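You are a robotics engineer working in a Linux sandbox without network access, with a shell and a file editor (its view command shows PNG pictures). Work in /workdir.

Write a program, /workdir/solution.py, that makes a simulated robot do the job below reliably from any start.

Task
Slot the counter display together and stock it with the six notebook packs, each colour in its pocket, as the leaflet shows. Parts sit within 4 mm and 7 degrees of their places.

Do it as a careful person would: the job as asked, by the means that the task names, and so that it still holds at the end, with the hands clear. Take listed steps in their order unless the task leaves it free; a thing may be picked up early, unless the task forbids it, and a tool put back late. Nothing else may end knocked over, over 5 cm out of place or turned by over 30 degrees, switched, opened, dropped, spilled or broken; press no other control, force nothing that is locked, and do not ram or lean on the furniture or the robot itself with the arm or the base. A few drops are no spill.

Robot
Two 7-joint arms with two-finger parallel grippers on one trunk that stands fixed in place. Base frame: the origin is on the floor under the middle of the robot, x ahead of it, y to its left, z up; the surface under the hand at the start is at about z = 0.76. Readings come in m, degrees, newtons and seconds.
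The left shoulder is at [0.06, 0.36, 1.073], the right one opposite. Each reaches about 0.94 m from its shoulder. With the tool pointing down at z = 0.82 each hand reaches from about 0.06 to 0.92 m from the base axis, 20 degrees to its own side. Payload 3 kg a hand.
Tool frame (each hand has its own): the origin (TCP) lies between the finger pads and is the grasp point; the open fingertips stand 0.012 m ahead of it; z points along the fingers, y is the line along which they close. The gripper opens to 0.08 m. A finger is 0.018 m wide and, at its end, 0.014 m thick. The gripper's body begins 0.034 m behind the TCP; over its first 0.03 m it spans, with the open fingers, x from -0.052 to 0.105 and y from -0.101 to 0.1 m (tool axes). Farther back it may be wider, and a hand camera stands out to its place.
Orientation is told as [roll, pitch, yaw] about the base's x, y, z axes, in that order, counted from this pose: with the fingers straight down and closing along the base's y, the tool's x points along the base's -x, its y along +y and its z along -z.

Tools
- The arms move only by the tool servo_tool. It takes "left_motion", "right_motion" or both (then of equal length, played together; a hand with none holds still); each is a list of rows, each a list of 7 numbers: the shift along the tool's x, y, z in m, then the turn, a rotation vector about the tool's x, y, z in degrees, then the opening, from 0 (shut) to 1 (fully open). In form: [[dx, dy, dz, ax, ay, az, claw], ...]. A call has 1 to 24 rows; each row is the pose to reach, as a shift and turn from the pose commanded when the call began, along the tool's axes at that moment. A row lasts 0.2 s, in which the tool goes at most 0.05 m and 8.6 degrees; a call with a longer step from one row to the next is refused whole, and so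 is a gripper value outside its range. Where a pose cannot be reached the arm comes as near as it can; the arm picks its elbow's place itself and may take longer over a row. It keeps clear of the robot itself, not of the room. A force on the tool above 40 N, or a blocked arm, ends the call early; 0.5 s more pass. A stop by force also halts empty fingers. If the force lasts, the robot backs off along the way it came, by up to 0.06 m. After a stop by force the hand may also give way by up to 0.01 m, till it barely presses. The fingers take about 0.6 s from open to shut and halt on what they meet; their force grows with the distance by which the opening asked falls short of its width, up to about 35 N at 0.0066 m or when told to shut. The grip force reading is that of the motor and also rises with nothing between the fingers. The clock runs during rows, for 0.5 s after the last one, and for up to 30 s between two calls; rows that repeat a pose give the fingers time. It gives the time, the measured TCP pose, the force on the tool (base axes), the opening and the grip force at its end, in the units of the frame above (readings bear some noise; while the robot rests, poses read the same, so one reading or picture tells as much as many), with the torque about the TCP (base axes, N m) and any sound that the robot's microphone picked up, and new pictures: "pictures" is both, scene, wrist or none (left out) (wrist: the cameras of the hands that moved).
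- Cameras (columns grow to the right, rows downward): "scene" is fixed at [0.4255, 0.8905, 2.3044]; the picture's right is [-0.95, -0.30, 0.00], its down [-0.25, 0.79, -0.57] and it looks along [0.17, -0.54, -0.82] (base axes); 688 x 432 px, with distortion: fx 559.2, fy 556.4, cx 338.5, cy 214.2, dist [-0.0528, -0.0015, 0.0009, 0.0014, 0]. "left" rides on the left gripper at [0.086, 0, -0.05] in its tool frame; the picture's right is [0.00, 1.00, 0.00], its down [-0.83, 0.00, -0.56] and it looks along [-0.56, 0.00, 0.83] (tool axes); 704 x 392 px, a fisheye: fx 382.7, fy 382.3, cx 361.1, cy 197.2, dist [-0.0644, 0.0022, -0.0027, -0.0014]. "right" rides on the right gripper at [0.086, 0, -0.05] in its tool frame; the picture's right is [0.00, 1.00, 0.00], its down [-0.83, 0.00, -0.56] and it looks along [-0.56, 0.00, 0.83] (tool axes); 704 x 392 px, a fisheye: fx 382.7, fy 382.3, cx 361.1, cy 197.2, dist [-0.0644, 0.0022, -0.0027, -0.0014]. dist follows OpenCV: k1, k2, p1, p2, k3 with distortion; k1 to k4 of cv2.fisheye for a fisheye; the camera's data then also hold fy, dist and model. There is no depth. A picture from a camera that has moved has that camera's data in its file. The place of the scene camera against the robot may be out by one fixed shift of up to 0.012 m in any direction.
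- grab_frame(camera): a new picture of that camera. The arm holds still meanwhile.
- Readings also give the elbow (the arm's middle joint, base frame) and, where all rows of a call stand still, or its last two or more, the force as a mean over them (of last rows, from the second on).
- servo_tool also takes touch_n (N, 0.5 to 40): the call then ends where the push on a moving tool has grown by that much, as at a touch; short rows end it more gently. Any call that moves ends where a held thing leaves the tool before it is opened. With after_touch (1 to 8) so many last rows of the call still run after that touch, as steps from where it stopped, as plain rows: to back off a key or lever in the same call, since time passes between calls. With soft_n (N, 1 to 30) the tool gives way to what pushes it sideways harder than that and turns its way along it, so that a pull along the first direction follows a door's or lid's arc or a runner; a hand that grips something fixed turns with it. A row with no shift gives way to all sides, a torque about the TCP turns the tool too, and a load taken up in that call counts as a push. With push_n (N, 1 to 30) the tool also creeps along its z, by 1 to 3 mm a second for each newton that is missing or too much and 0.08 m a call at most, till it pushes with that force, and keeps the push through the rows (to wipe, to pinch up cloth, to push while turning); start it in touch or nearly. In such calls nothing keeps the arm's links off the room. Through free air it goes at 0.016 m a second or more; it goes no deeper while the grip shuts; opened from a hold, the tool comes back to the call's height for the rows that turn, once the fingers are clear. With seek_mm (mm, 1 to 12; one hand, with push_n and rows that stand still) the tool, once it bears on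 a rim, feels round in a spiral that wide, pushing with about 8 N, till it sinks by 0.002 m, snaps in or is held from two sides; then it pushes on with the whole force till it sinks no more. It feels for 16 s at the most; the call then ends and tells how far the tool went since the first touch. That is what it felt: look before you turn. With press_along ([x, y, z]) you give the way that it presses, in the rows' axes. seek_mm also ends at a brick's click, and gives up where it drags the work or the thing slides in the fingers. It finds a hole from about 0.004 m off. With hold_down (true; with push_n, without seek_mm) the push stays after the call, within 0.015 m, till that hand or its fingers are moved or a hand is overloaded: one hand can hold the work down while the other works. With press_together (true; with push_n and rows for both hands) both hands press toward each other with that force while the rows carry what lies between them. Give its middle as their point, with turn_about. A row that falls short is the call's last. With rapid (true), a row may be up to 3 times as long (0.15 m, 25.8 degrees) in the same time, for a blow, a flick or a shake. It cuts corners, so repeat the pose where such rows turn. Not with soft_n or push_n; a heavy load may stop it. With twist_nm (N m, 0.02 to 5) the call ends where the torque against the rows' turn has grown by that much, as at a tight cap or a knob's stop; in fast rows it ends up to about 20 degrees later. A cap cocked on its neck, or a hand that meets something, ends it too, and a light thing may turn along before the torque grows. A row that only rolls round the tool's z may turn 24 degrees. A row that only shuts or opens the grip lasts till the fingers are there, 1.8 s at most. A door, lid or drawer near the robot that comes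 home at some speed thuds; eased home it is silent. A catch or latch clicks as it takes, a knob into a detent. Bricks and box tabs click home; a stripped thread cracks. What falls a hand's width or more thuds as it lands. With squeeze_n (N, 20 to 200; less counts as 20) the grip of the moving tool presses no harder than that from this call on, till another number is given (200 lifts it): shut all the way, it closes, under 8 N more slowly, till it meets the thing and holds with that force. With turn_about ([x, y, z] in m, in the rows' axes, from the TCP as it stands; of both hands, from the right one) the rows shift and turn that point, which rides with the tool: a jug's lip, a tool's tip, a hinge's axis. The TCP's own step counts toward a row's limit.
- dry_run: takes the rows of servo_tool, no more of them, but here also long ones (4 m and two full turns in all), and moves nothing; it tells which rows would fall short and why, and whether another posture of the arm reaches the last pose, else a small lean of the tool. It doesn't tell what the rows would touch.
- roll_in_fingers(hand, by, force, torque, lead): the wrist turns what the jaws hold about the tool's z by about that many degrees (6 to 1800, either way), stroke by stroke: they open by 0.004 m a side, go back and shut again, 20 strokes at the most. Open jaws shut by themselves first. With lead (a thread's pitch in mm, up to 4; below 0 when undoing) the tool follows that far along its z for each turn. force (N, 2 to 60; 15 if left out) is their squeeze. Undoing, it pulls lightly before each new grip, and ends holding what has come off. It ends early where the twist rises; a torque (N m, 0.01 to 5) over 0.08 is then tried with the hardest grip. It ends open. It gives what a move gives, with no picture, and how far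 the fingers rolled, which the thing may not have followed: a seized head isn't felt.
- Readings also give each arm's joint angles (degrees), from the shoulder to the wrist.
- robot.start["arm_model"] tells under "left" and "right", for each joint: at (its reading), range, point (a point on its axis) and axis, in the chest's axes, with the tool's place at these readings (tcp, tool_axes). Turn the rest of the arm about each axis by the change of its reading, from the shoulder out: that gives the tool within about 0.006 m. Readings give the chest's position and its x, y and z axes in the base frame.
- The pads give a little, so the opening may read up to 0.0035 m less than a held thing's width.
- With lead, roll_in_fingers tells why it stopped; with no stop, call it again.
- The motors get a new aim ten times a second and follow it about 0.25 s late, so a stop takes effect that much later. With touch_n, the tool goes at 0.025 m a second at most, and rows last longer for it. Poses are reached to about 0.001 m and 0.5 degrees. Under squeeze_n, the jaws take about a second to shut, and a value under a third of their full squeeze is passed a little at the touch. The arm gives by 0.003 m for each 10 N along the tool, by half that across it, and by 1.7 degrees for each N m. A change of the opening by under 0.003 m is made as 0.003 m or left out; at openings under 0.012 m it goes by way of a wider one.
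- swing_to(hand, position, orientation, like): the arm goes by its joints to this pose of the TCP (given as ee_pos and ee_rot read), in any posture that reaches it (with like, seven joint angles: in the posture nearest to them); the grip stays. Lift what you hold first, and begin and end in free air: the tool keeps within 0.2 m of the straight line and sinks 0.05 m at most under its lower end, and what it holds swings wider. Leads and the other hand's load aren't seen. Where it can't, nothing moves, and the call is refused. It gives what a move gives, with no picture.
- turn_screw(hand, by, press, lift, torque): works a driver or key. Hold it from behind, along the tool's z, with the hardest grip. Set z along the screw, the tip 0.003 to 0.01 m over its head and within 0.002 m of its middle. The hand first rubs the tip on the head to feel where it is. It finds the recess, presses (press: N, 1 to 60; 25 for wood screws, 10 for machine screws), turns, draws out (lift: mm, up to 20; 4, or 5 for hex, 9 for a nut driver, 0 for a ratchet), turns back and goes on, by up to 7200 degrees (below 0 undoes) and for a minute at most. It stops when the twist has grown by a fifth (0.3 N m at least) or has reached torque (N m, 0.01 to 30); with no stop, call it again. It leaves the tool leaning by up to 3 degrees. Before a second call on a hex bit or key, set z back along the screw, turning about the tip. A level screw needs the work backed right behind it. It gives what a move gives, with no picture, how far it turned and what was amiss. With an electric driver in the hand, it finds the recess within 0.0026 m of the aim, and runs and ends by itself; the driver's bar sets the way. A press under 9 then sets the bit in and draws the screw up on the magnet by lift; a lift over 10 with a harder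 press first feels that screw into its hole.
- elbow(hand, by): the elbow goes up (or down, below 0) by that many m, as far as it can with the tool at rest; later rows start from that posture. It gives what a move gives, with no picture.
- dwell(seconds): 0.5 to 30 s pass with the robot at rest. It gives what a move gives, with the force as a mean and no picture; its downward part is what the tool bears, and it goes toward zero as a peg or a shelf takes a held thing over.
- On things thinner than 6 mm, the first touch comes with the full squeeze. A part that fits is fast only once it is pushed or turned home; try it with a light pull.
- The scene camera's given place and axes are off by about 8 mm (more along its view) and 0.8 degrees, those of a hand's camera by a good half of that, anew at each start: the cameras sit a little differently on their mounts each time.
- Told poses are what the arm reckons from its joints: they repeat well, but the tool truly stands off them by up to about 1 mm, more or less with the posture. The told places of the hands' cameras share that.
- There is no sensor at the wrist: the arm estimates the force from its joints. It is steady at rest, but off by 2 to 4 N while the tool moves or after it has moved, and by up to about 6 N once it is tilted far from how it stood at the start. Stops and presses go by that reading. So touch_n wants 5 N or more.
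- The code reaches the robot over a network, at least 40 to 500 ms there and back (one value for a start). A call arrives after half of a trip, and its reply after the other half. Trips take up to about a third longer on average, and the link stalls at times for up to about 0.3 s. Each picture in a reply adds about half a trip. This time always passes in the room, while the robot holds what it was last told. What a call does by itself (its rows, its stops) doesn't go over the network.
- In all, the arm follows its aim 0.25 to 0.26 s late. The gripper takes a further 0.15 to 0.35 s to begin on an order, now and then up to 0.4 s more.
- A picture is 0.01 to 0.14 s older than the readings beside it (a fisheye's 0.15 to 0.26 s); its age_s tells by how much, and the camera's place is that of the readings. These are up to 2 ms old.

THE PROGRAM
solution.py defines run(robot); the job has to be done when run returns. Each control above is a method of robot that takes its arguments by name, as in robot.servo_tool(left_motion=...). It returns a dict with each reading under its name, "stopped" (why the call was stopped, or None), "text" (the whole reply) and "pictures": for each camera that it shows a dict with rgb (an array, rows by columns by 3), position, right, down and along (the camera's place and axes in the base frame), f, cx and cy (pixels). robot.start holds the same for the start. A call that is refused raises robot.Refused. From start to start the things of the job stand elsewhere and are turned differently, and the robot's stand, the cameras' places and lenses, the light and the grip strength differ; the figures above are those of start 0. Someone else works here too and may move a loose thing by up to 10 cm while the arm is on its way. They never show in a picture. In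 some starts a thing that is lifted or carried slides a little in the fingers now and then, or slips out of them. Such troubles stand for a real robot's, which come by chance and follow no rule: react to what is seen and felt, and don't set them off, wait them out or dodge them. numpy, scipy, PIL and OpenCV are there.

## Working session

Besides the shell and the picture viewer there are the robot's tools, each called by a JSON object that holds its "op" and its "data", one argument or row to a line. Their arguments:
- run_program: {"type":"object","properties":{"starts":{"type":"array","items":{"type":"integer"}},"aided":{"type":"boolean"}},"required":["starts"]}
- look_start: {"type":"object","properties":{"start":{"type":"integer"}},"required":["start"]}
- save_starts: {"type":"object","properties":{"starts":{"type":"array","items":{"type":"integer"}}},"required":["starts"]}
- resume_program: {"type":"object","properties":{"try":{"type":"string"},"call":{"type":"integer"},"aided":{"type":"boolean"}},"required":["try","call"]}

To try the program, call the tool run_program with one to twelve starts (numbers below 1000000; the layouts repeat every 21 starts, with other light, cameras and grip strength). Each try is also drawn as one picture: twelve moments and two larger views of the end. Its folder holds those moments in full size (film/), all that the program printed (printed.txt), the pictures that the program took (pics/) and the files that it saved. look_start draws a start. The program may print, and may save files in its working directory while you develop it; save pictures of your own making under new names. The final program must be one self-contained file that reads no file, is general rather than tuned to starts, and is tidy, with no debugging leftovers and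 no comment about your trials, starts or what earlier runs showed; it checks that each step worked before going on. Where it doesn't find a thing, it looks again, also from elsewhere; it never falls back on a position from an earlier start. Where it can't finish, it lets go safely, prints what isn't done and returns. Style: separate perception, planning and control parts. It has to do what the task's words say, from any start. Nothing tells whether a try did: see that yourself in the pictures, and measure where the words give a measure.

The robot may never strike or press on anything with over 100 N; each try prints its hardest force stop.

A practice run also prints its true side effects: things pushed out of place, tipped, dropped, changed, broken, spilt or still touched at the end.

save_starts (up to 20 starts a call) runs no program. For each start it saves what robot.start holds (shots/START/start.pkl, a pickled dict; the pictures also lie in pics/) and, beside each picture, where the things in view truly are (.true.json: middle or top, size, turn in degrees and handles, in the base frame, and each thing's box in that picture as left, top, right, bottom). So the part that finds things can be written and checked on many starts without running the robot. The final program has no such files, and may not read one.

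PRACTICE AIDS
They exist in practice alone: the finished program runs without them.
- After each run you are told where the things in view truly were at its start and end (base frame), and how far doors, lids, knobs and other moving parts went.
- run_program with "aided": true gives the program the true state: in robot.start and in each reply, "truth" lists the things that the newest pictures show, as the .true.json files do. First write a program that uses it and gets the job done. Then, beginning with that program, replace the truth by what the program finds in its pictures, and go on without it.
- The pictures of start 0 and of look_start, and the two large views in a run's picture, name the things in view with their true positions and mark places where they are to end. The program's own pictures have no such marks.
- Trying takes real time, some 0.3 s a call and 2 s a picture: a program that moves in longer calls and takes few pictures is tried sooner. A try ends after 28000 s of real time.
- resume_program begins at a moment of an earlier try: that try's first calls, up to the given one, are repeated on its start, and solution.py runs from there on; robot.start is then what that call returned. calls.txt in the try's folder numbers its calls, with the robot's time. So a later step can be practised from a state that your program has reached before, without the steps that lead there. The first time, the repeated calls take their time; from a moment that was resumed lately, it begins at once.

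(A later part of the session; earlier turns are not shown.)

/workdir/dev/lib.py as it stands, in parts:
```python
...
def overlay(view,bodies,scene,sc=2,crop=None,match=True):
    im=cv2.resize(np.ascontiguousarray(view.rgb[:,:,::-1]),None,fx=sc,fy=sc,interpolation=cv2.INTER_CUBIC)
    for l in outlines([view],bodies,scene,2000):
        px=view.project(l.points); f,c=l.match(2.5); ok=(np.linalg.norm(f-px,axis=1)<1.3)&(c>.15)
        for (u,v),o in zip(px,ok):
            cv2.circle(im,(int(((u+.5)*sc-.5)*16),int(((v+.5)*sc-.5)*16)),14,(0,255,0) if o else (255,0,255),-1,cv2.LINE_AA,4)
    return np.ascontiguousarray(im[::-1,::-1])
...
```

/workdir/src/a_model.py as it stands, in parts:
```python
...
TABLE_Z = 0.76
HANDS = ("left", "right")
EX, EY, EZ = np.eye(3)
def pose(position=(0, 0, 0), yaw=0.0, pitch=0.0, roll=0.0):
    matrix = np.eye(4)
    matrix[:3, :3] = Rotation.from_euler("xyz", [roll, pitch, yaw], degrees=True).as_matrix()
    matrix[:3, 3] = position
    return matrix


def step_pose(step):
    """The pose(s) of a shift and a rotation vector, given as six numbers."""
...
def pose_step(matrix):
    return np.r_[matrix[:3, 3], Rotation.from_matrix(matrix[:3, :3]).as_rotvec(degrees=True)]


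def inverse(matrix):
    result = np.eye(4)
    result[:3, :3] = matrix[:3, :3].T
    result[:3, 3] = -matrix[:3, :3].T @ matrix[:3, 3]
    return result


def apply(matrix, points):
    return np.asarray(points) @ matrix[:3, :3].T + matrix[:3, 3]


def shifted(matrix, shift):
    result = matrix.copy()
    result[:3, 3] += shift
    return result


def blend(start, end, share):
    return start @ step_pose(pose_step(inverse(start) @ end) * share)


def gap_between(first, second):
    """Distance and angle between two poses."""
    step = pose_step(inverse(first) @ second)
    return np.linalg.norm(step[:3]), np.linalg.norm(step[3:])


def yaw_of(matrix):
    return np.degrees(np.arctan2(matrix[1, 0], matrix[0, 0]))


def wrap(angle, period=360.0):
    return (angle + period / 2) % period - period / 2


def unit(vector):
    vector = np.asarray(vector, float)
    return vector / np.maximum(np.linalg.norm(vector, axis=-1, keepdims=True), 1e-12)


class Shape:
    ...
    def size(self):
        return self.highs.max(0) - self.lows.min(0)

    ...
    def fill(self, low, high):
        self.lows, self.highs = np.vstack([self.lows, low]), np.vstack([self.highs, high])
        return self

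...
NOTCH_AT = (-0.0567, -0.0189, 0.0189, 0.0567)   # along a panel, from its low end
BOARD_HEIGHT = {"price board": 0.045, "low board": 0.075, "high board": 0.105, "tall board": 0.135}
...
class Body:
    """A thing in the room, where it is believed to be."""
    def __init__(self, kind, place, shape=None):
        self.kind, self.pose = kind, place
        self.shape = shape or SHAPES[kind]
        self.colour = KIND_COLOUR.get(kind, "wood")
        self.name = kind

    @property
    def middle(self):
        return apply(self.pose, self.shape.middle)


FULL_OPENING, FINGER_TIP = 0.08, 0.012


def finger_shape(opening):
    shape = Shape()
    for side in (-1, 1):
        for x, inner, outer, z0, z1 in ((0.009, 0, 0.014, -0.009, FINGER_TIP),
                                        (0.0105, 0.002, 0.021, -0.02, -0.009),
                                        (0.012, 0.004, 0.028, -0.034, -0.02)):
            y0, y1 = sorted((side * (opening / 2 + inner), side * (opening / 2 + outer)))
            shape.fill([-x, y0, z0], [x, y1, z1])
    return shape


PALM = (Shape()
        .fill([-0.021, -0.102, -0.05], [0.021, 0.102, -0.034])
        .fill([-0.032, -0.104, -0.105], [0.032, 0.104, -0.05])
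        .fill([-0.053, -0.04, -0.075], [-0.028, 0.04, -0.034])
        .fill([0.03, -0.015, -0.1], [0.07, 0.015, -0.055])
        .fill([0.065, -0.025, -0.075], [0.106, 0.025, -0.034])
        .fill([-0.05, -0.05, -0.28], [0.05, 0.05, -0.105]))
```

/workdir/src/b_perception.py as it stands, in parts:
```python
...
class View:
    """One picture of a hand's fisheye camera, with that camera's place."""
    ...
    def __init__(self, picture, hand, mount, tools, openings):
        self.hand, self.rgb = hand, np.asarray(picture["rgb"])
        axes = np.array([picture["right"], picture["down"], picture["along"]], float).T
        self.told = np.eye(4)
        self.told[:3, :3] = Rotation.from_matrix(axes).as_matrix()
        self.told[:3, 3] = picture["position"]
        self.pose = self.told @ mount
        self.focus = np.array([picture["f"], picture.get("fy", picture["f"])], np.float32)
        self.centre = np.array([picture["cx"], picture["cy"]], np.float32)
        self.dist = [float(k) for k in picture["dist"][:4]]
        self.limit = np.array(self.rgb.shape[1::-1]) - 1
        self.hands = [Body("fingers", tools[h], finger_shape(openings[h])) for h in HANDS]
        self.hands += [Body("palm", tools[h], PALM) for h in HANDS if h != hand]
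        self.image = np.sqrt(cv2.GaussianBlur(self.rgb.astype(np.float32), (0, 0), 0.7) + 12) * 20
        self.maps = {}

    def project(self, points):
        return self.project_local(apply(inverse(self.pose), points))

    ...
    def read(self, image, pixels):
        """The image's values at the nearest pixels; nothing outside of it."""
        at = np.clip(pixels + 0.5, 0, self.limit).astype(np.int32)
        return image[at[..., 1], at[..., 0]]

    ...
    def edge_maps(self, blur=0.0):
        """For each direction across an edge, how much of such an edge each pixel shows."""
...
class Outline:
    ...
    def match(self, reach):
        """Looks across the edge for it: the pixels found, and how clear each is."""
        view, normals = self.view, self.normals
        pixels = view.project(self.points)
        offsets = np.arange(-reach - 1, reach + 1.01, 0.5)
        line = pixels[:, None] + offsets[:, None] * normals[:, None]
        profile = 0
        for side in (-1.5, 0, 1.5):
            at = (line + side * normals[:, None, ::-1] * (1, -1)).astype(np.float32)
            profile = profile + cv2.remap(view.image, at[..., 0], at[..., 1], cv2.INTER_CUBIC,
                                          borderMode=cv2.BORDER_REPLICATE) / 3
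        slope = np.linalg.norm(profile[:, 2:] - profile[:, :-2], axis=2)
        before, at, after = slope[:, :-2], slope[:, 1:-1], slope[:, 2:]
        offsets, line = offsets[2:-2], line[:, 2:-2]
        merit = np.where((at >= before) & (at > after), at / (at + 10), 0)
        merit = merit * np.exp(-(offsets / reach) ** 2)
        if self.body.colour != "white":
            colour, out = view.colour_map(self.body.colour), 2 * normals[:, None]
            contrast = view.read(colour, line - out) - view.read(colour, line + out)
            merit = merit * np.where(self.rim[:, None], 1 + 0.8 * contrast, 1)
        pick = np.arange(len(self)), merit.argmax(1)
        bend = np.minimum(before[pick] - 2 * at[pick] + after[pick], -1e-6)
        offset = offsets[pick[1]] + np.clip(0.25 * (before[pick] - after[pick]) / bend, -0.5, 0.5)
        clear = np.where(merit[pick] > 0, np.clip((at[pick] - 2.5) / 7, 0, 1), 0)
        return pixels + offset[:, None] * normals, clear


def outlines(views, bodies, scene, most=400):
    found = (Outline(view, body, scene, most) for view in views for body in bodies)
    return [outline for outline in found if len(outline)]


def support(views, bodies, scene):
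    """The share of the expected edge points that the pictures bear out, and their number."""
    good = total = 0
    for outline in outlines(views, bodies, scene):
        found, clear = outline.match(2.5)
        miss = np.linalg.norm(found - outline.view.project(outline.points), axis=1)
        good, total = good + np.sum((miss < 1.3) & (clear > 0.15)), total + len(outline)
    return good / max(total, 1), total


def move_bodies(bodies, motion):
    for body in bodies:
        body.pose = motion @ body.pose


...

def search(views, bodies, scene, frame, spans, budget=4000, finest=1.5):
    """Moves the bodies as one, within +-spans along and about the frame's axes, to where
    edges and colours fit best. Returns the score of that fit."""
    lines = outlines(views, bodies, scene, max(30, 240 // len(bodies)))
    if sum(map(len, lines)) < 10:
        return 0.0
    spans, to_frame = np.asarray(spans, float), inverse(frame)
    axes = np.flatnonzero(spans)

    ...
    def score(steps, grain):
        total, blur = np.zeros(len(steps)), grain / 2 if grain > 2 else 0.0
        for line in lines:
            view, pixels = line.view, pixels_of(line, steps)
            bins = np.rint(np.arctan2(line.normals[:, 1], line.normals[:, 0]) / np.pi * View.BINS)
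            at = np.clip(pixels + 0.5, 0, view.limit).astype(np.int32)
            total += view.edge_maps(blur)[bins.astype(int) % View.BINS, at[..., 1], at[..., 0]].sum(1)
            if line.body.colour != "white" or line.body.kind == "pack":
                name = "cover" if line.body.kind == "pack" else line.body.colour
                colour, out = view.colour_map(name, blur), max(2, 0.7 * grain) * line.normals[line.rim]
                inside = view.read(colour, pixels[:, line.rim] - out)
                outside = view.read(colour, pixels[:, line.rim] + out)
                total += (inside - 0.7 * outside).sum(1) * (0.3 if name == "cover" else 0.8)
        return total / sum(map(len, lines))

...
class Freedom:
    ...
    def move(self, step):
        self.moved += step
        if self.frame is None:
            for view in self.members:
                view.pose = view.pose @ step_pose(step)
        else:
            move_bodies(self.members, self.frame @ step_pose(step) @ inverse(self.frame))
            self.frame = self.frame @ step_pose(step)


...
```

```bash
cd /workdir; python - <<'EOF'
s=open('src/a_model.py').read()
s=s.replace('''def apply(matrix''','''def rigid(matrix):
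    """The pose, rid of the rounding errors that products of poses gather."""
    result, turn = matrix.copy(), matrix[:3, :3]
    result[:3, :3] = 1.5 * turn - 0.5 * turn @ turn.T @ turn
    return result


def apply(matrix''')
s=s.replace('''def shifted(matrix, shift):
    result = matrix.copy()
    result[:3, 3] += shift
    return result
''','''def raised(matrix, height):
    return pose((0, 0, height)) @ matrix
''')
s=s.replace('''        self.name = kind

    @property
    def middle(self):
        return apply(self.pose, self.shape.middle)
''','''        self.name = kind

    @property
    def middle(self):
        return apply(self.pose, self.shape.middle)


def loaded(kind, contents=()):
    """A thing that stands on the table, followed by the things that it holds."""
    return [Body(kind, np.eye(4)), *(Body(part, place) for part, place in contents)]


def move_bodies(bodies, motion):
    for body in bodies:
        body.pose = rigid(motion @ body.pose)


def place_bodies(bodies, place):
    """Puts the first body at the place, and takes the others along."""
    move_bodies(bodies, place @ inverse(bodies[0].pose))
''')
s=s.replace('''        .fill([-0.05, -0.05, -0.28], [0.05, 0.05, -0.105]))''','''        .fill([-0.05, -0.05, -0.28], [0.05, 0.05, -0.105]))


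def hand_bodies(tool, opening):
    return [Body("fingers", tool, finger_shape(opening)), Body("palm", tool, PALM)]''')
open('src/a_model.py','w').write(s)
s=open('src/b_perception.py').read()
i,j=s.index('def move_bodies('),s.index('def search(')
s=s[:i]+s[j:]
s=s.replace('''        found, clear = outline.match(2.5)
        miss = np.linalg.norm(found - outline.view.project(outline.points), axis=1)
        good, total = good + np.sum((miss < 1.3) & (clear > 0.15)), total + len(outline)
    return good / max(total, 1), total''','''        good, total = good + outline.borne_out().sum(), total + len(outline)
    return good / (total + 5)''')
s=s.replace('"""The share of the expected edge points that the pictures bear out, and their number."""','"""The share of the expected edge points that the pictures bear out."""')
s=s.replace('''        return pixels + offset[:, None] * normals, clear
''','''        return pixels + offset[:, None] * normals, clear

    def edginess(self, pixels, blur=0.0):
        """How much of an edge that runs the expected way the picture shows at those pixels."""
        bins = np.rint(np.arctan2(self.normals[:, 1], self.normals[:, 0]) / np.pi * View.BINS)
        at = np.clip(pixels + 0.5, 0, self.view.limit).astype(np.int32)
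        return self.view.edge_maps(blur)[bins.astype(int) % View.BINS, at[..., 1], at[..., 0]]

    def borne_out(self):
        found, _ = self.match(2.5)
        miss = np.linalg.norm(found - self.view.project(self.points), axis=1)
        return (miss < 1.3) & (self.edginess(found) > 0.25)
''')
s=s.replace('''            bins = np.rint(np.arctan2(line.normals[:, 1], line.normals[:, 0]) / np.pi * View.BINS)
            at = np.clip(pixels + 0.5, 0, view.limit).astype(np.int32)
            total += view.edge_maps(blur)[bins.astype(int) % View.BINS, at[..., 1], at[..., 0]].sum(1)
''','''            total += line.edginess(pixels, blur).sum(1)
''')
s=s.replace("return total / sum(map(len, lines))","return total / (sum(map(len, lines)) + 15)")
s=s.replace("self.frame = self.frame @ step_pose(step)","self.frame = rigid(self.frame @ step_pose(step))")
s=s.replace('''        self.hands = [Body("fingers", tools[h], finger_shape(openings[h])) for h in HANDS]
        self.hands += [Body("palm", tools[h], PALM) for h in HANDS if h != hand]
''','''        self.hands = [body for h in HANDS for body in hand_bodies(tools[h], openings[h])
                      if h != hand or body.kind == "fingers"]
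''')
open('src/b_perception.py','w').write(s)
EOF
cat > src/c_planning.py <<'EOF'


# ======================================================================================
# PLANNING
# ======================================================================================

DOWN = np.diag([-1.0, 1.0, -1.0, 1.0])          # the tool with its fingers straight down
SIDE = {"left": 1, "right": -1}
OTHER = {"left": "right", "right": "left"}
SHOULDER = {hand: np.array([0.06, 0.36 * SIDE[hand], 1.073]) for hand in HANDS}
UPPER_ARM, FOREARM, FOREARM_KINK, WRIST_OFFSET, WRIST_TO_TCP = 0.3266, 0.3928, 12.0, 0.088, 0.207
LONGEST_STRETCH, SHORTEST_STRETCH = 0.711, 0.24
TWIST_MIDDLE, TWIST_SPAN = -45.0, 157.0         # of the last joint
CAMERA_IN_TOOL, CAMERA_DIP = np.array([0.086, 0, -0.05]), 56.0


def tool_pose(position, yaw=0.0, pitch=0.0):
    return pose(position, yaw, pitch) @ DOWN


def backed_off(tool, distance):
    return tool @ pose((0, 0, -distance))


def wrist(hand, tool):
    """The wrist's distance from the shoulder and the last joint's angle, with the elbow up."""
    axis = tool[:3, 2]
    forearm = flange = tool[:3, 3] - WRIST_TO_TCP * axis - SHOULDER[hand]
    for _ in range(2):
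        out = unit(forearm - (forearm @ axis) * axis)
        centre = flange - WRIST_OFFSET * out
        length = np.linalg.norm(centre)
        cosine = (length ** 2 + FOREARM ** 2 - UPPER_ARM ** 2) / (2 * length * FOREARM)
        droop = np.arccos(min(cosine, 1.0)) + np.radians(FOREARM_KINK)
        under = unit(centre * centre[2] / length ** 2 - EZ)
        forearm = centre / length * np.cos(droop) + under * np.sin(droop)
    twist = SIDE[hand] * np.degrees(np.arctan2(-out @ tool[:3, 1], -out @ tool[:3, 0]))
    return length, TWIST_MIDDLE + wrap(twist - TWIST_MIDDLE)


def reaches(hand, tool):
    length, twist = wrist(hand, tool)
    return SHORTEST_STRETCH <= length <= LONGEST_STRETCH and abs(twist - TWIST_MIDDLE) <= TWIST_SPAN


def within_reach(hand, tool):
    """The pose, drawn toward the shoulder as far as the arm's length demands."""
    for _ in range(6):
        excess = wrist(hand, tool)[0] - LONGEST_STRETCH
        if excess <= 0:
            break
        tool = pose(unit((SHOULDER[hand] - tool[:3, 3]) * (1, 1, 0)) * (excess + 0.0003)) @ tool
    return tool


def leg(hand, start, end, step=0.04, turn=7.5):
    """Poses along a straight line, with the tool turning the way round that the wrist can go."""
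    def coordinates(tool):
        tilt = unit(np.cross(-EZ, tool[:3, 2])) * np.degrees(np.arccos(np.clip(-tool[2, 2], -1, 1)))
        out = tool[:3, 3] - SHOULDER[hand]
        middle = np.degrees(np.arctan2(out[1], out[0])) + TWIST_MIDDLE * SIDE[hand]
        yaw = yaw_of(step_pose([0, 0, 0, *-tilt]) @ tool @ DOWN)
        return np.r_[tool[:3, 3], tilt[:2], middle + wrap(yaw - middle)]

    first, change = coordinates(start), coordinates(end) - coordinates(start)
    if gap_between(start, end)[1] < 10:
        change[5] = wrap(change[5])
    count = int(max(np.linalg.norm(change[:3]) / step, np.linalg.norm(change[3:]) / turn)) + 1
    return [step_pose([*values[:5], 0]) @ pose(yaw=values[5]) @ DOWN
            for values in (first + change * (i + 1) / count for i in range(count))]


def box_gaps(first, second, poses):
    """For each pose of the first boxes in the frame of the second, a lower bound of their
    distance, from the axes that may separate them. Boxes come as (lows, highs)."""
    turns = poses[:, :3, :3]
    own, eye = turns.transpose(0, 2, 1), np.broadcast_to(np.eye(3), turns.shape)
    mixed = np.cross(eye[:, :, None], own[:, None] + (1e-7, 2e-7, 3e-7)).reshape(-1, 9, 3)
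    axes = np.concatenate([eye, own, unit(mixed)], axis=1)
    middles = (first[0] + first[1]) / 2 @ own + poses[:, None, :3, 3]
    at_first = axes @ middles.transpose(0, 2, 1)
    half_first = np.abs(axes @ turns) @ (first[1] - first[0]).T / 2
    at_second, half_second = axes @ (second[0] + second[1]).T / 2, np.abs(axes) @ (second[1] - second[0]).T / 2
    gaps = np.abs(at_first[..., None] - at_second[:, :, None]) - half_first[..., None] - half_second[:, :, None]
    return gaps.max(1).min((1, 2))


def clearance(movers, poses, scene, most=0.06):
    """For each pose, the room between the scene and the bodies that ride in that pose's frame."""
    poses = np.reshape(poses, (-1, 4, 4))
    room = np.full(len(poses), most)
    for mover, body in itertools.product(movers, scene):
        relative = inverse(body.pose) @ poses @ mover.pose
        middles = relative[:, :3, :3] @ mover.shape.middle + relative[:, :3, 3]
        outside = np.maximum(np.abs(middles - body.shape.middle) - body.shape.size / 2, 0)
        near = np.linalg.norm(outside, axis=1) - np.linalg.norm(mover.shape.size) / 2 < room
        if near.any():
            gaps = box_gaps((mover.shape.lows, mover.shape.highs), (body.shape.lows, body.shape.highs),
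                            relative[near])
            room[near] = np.minimum(room[near], gaps)
    return room


def hand_movers(opening, load=None, grip=None):
    """The bodies that ride with a tool: the hand, and what it holds."""
    movers = hand_bodies(np.eye(4), opening)
    return movers + [Body(load.kind, inverse(grip))] if load else movers


def route(hand, start, goal, movers, scene):
    """Up, across and down, at the lowest height that leaves enough room."""
    floor = max(start[2, 3], goal[2, 3])
    wanted = min(0.035, 0.9 * clearance(movers, goal, scene)[0])
    best = None
    for height in np.arange(floor, max(1.33, floor + 0.01), 0.025):
        corners = [start, *(within_reach(hand, raised(end, height - end[2, 3])) for end in (start, goal)), goal]
        pairs = [pair for pair in zip(corners, corners[1:])]
        up, across, down = (clearance(movers, leg(hand, *pair, 0.012, 4), scene).min() for pair in pairs)
        room = min(across, wanted) + 3 * min(up, down, 0)
        if best is None or room > best[0] + 0.002:
            best = room, min(across, up, down), pairs
        if room >= wanted:
            break
    _, room, pairs = best
    path = [tool for pair in pairs if max(gap_between(*pair)) > 1e-4 for tool in leg(hand, *pair)]
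    return [within_reach(hand, tool) for tool in path[:-1]] + [goal], room


def lift_for(movers, tool, scene, room):
    """How far the tool has to be raised till its bodies have that much room."""
    lifts = np.arange(0, 0.3, 0.001)
    enough = clearance(movers, [raised(tool, lift) for lift in lifts], scene, room + 0.001) >= room
    return lifts[np.argmax(enough)]


class Grasp:
    """A way to take a part: the hand, the tool's pose in the part's frame, and the part's lean."""

    def __init__(self, hand, grip, lean, cost):
        self.hand, self.grip, self.lean, self.cost = hand, grip, lean, cost

    def tool(self, part):
        return part.pose @ pose(roll=self.lean) @ self.grip


# For each kind of part: places along its top edge and depths of the fingertips, the liked ones
# first; turns of the tool about its closing line; leans that its rack allows.
BOARD_GRIPS = ((-0.058, 0.058, -0.05, 0.05, -0.068, 0.068), (0.024, 0.019, 0.015), (0,), (0, 2.5))
RISER_GRIPS = ((0, -0.015, 0.015, -0.03, 0.03), (0.013,), (0,), (0,))
GRIPS = {
    "panel": ((NOTCH_AT[-1],), (0.024,), (0,), (0, 2.5)),
    **dict.fromkeys(BOARD_HEIGHT, BOARD_GRIPS),
    "header": ((0, -0.02, 0.02), (0.024, 0.019), (0,), (0,)),
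    "low riser": RISER_GRIPS,
    "tall riser": RISER_GRIPS,
    "pack": ((0, -0.012, 0.012, -0.024, 0.024, -0.034, 0.034), (0.024,), (0, -15, 15), (0,)),
    "post": ((0,), (0.024,), [sign * angle for angle in range(0, 70, 6) for sign in (-1, 1)], (0,)),
}
GAPE, RELEASE_GAPE = 0.016, 0.008               # how much wider than a part the fingers open


def width_of(part):
    return 0.029 if part.kind == "pack" else part.shape.size[1]


def grasps(part, hands=HANDS):
    places, depths, pitches, leans = GRIPS[part.kind]
    found = []
    for hand, along, depth, pitch, lean, yaw in itertools.product(hands, places, depths, pitches, leans, (0, 180)):
        grip = tool_pose((along, 0, part.shape.size[2] - depth + FINGER_TIP)) @ pose(pitch=pitch, yaw=yaw)
        cost = 30 * abs(abs(along) - abs(places[0])) + 100 * (depths[0] - depth) + abs(pitch) / 20 + lean / 4
        found.append(Grasp(hand, grip, lean, cost))
    return found


def plan_grasp(part, scene, goal=None, goal_scene=(), hands=HANDS):
    """The best grasp that has reach and room both where the part is and at its goal."""
    others = [body for body in scene if body is not part]
    options = []
    for grasp in grasps(part, hands):
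        tools = [grasp.tool(part)] + ([] if goal is None else [goal @ grasp.grip])
        if all(reaches(grasp.hand, tool) for tool in [*tools, raised(tools[0], 0.02), raised(tools[-1], 0.03)]):
            stretches = [wrist(grasp.hand, tool)[0] for tool in tools]
            grasp.cost += 3 * sum(max(0, length - 0.5) for length in stretches)
            grasp.cost += view_cost(part, grasp, goal)
            options.append((grasp, tools))
    best = None
    for grasp, tools in sorted(options, key=lambda option: option[0].cost):
        if best and grasp.cost >= best.cost:
            break
        rooms = [clearance(hand_movers(width_of(part) + GAPE),
                           [backed_off(tools[0], back) for back in (0, 0.015, 0.03)], others).min()]
        if goal is not None:
            rooms.append(clearance(hand_movers(width_of(part) + RELEASE_GAPE), tools[1], goal_scene)[0])
        grasp.cost += sum(150 * max(0, 0.01 - room) for room in rooms)
        if min(rooms) >= 0.0025 and (best is None or grasp.cost < best.cost):
            best = grasp
    return best


def view_cost(part, grasp, goal):
    """A hand's camera should look along the part, and down on a post's foot."""
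    camera = apply(grasp.grip, CAMERA_IN_TOOL)
    if part.kind == "post":
        return 2.0 * (camera[2] < grasp.grip[2, 3] + 0.045)
    return 1.0 * (camera[0] * grasp.grip[0, 3] < -1e-4)


def looking_pose(target, bearing, distance, dip=CAMERA_DIP, tilt=0.0):
    """The tool's pose whose camera sees the target from that far, along that bearing and dip."""
    tool = tool_pose((0, 0, 0), bearing, -tilt)
    ray = pose(yaw=bearing, pitch=dip)[:3, 0]
    return pose(target - distance * ray - apply(tool, CAMERA_IN_TOOL)) @ tool


def plan_lookout(hand, target, bearings, scene, keep_off=(), distances=(0.24, 0.28, 0.32, 0.36, 0.4, 0.45),
                 slants=((45, 0), (35, 12), (60, 0))):
    """Where an empty hand can stand to see the target: near to it, and along a liked bearing."""
    options = itertools.product(enumerate(bearings), enumerate(distances), enumerate(slants))
    movers = hand_movers(FULL_OPENING)
    for (_, bearing), (_, distance), (_, slant) in sorted(options, key=lambda o: sum(rank for rank, _ in o)):
        tool = looking_pose(target, bearing, distance, *slant)
        if (reaches(hand, tool) and tool[2, 3] > TABLE_Z + 0.06 and clearance(movers, tool, scene)[0] >= 0.03
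                and clearance(movers, tool, keep_off, 0.08)[0] >= 0.07):
            return tool
    return None
EOF
cat > src/d_control.py <<'EOF'


# ======================================================================================
# CONTROL
# ======================================================================================

class Trouble(Exception):
    """A step did not go as planned."""


class Arms:
    """Moves the arms through poses of the base frame, and keeps their latest readings."""

    ROWS = 22

    def __init__(self, robot):
        self.robot, self.state = robot, robot.start
        self.aim = {hand: self.tool(hand) for hand in HANDS}
        self.claw = {hand: min(1.0, self.opening(hand) / FULL_OPENING) for hand in HANDS}

    def tool(self, hand):
        roll, pitch, yaw = self.state[f"{hand}_ee_rot"]
        return pose(self.state[f"{hand}_ee_pos"], yaw, pitch, roll) @ DOWN

    def opening(self, hand):
        return self.state[f"{hand}_gripper_width"]

    def force(self, hand):
        return np.array(self.state[f"{hand}_contact_force"])

    def picture(self, hand):
        return self.robot.grab_frame(camera=hand)["pictures"][hand]

    def follow(self, paths, **options):
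        """Takes each hand through its poses, one row each. Returns why it stopped early, if so."""
        for first in range(0, max(map(len, paths.values())), self.ROWS):
            pieces = {hand: path[first:first + self.ROWS] for hand, path in paths.items()}
            motions = {f"{hand}_motion": [[*pose_step(inverse(self.aim[hand]) @ tool).tolist(), self.claw[hand]]
                                          for tool in piece] for hand, piece in pieces.items()}
            self.state = self.robot.servo_tool(**motions, **options)
            for hand, piece in pieces.items():
                self.aim[hand] = self.tool(hand) if self.state["stopped"] else piece[-1]
            if self.state["stopped"]:
                return self.state["stopped"]
        return None

    def travel(self, hand, path):
        """A move through free air."""
        stopped = self.follow({hand: path})
        distance, angle = gap_between(self.tool(hand), path[-1])
        if not stopped and (distance > 0.002 or angle > 1):
            stopped = self.follow({hand: path[-1:] * 2})
            distance, angle = gap_between(self.tool(hand), path[-1])
        if stopped or distance > 0.008 or angle > 3:
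            self.aim[hand] = self.tool(hand)
            raise Trouble(f"the {hand} hand did not arrive: {stopped or 'it fell short'}")
        self.aim[hand] = blend(self.aim[hand], self.tool(hand), 0.3)

    def straight(self, hand, goal, step=0.03):
        self.travel(hand, leg(hand, self.aim[hand], goal, step))

    def settle(self, hand, goal, point, tolerance=0.0003):
        """Goes to the pose, then trims it till a point of the tool's frame reads as in place."""
        self.straight(hand, goal, 0.015)
        for _ in range(3):
            miss = apply(goal, point) - apply(self.tool(hand), point)
            if np.linalg.norm(miss) < tolerance:
                break
            self.follow({hand: [pose(0.8 * miss) @ self.aim[hand]] * 2})

    def probe(self, hand, shifts, newtons=8.0):
        """Moves through shifts from the present aim till the tool touches. Tells whether it did."""
        stopped = self.follow({hand: [pose(shift) @ self.aim[hand] for shift in shifts]}, touch_n=newtons)
        return stopped is not None

    def set_opening(self, hand, width):
        claw = float(np.clip(width / FULL_OPENING, 0, 1))
        if claw != self.claw[hand]:
            self.claw[hand] = claw
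            self.follow({hand: [self.aim[hand]] * 2})
EOF
cd dev; sed -i '/^def loaded/,$d' lib.py; cat >> lib.py <<'EOF'
def at(kind,contents,place):
    g=loaded(kind,contents); place_bodies(g,place); return g
EOF
python - <<'EOF'
s=open('lib.py').read()
s=s.replace("f,c=l.match(2.5); ok=(np.linalg.norm(f-px,axis=1)<1.3)&(c>.15)","ok=l.borne_out()")
open('lib.py','w').write(s)
EOF
cat > t5.py <<'EOF'
from lib import *
for s in (0,6,14,18):
    st=pickle.load(open(f'/workdir/shots/{s}/start.pkl','rb'))
    for h in HANDS:
        r,p,y=st[h+'_ee_rot']; T=pose(st[h+'_ee_pos'],y,p,r)@DOWN
        print(h,wrist(h,T),st[h+'_joint angles'][6],np.linalg.norm(np.array(st['arm_model'][h]['point'][4])-st['arm_model'][h]['point'][0]))
d=pickle.load(open('/workdir/runs/005_start0/shots.pkl','rb'))
for n,p in d.items():
    T=np.eye(4); T[:3,3],T[:3,:3]=p['ee']; print(n,np.round(wrist(p['hand'],T),3),p['q'])
EOF
python t5.py
```

```text
left (np.float64(0.5083798625652716), np.float64(8.799149964959497)) 8.7 0.5083131515119396
right (np.float64(0.48925803966459347), np.float64(14.583696283046919)) 14.6 0.4892081050023599
left (np.float64(0.45730240511050446), np.float64(24.788121402800414)) 24.0 0.4570578628576474
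right (np.float64(0.3936130984214373), np.float64(-48.31375026060496)) -48.2 0.39374635236405686
left (np.float64(0.5863309426405425), np.float64(-45.42808177837088)) -42.7 0.5864816791682415
right (np.float64(0.4947717998533272), np.float64(19.18573169878499)) 19.7 0.49496176620017834
left (np.float64(0.36851438910089124), np.float64(-49.2388890338261)) -49.4 0.36840458737643317
right (np.float64(0.46864689018347927), np.float64(22.434053767642354)) 21.8 0.46868550222937344
A [ 0.383 25.301] [15.1, -33.2, 8.7, 143.1, 5.0, 69.7, 20.8]
A_l [ 0.378 22.336] [10.9, -34.6, 9.8, 144.1, 5.9, 70.2, 17.0]
B [ 0.551 14.127] [9.5, 3.3, 4.6, 107.1, -0.3, 69.6, 14.3]
B_l [ 0.528 11.46 ] [5.5, -1.2, 5.9, 112.7, 0.1, 68.5, 11.3]
C [ 0.627 -0.066] [0.9, 19.9, -1.1, 85.6, 0.4, 64.5, -0.3]
k2 [ 0.658 89.815] [15.9, 30.3, -8.3, 74.7, 4.2, 75.3, 87.6]
k3 [  0.666 -92.628] [-18.5, 32.3, 8.2, 71.4, -4.7, 76.8, -90.5]
k4 [ 0.6   -2.892] [-1.7, 20.9, 0.1, 94.1, 1.4, 39.8, -2.7]
k5 [ 0.691 67.398] [18.5, 42.0, -12.4, 59.9, -9.8, 68.9, 62.9]
k5b [ 0.686 81.909] [21.1, 48.7, -13.9, 62.4, -9.6, 63.8, 76.1]
k0 [ 0.445 -2.264] [5.9, 3.0, -8.1, 130.9, 0.6, 46.2, -2.8]
k1 [  0.582 106.738] [25.3, 30.4, -9.8, 99.2, 6.3, 50.8, 102.9]
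r2 [  0.547 -99.205] [-11.2, 21.4, 2.1, 108.0, -1.0, 50.9, -98.5]
r3 [  0.668 -97.543] [-9.4, 42.4, 2.6, 70.4, -1.9, 67.5, -96.7]
r4 [  0.41  -56.944] [-5.4, 3.2, -1.6, 137.9, 0.2, 38.9, -57.1]
```

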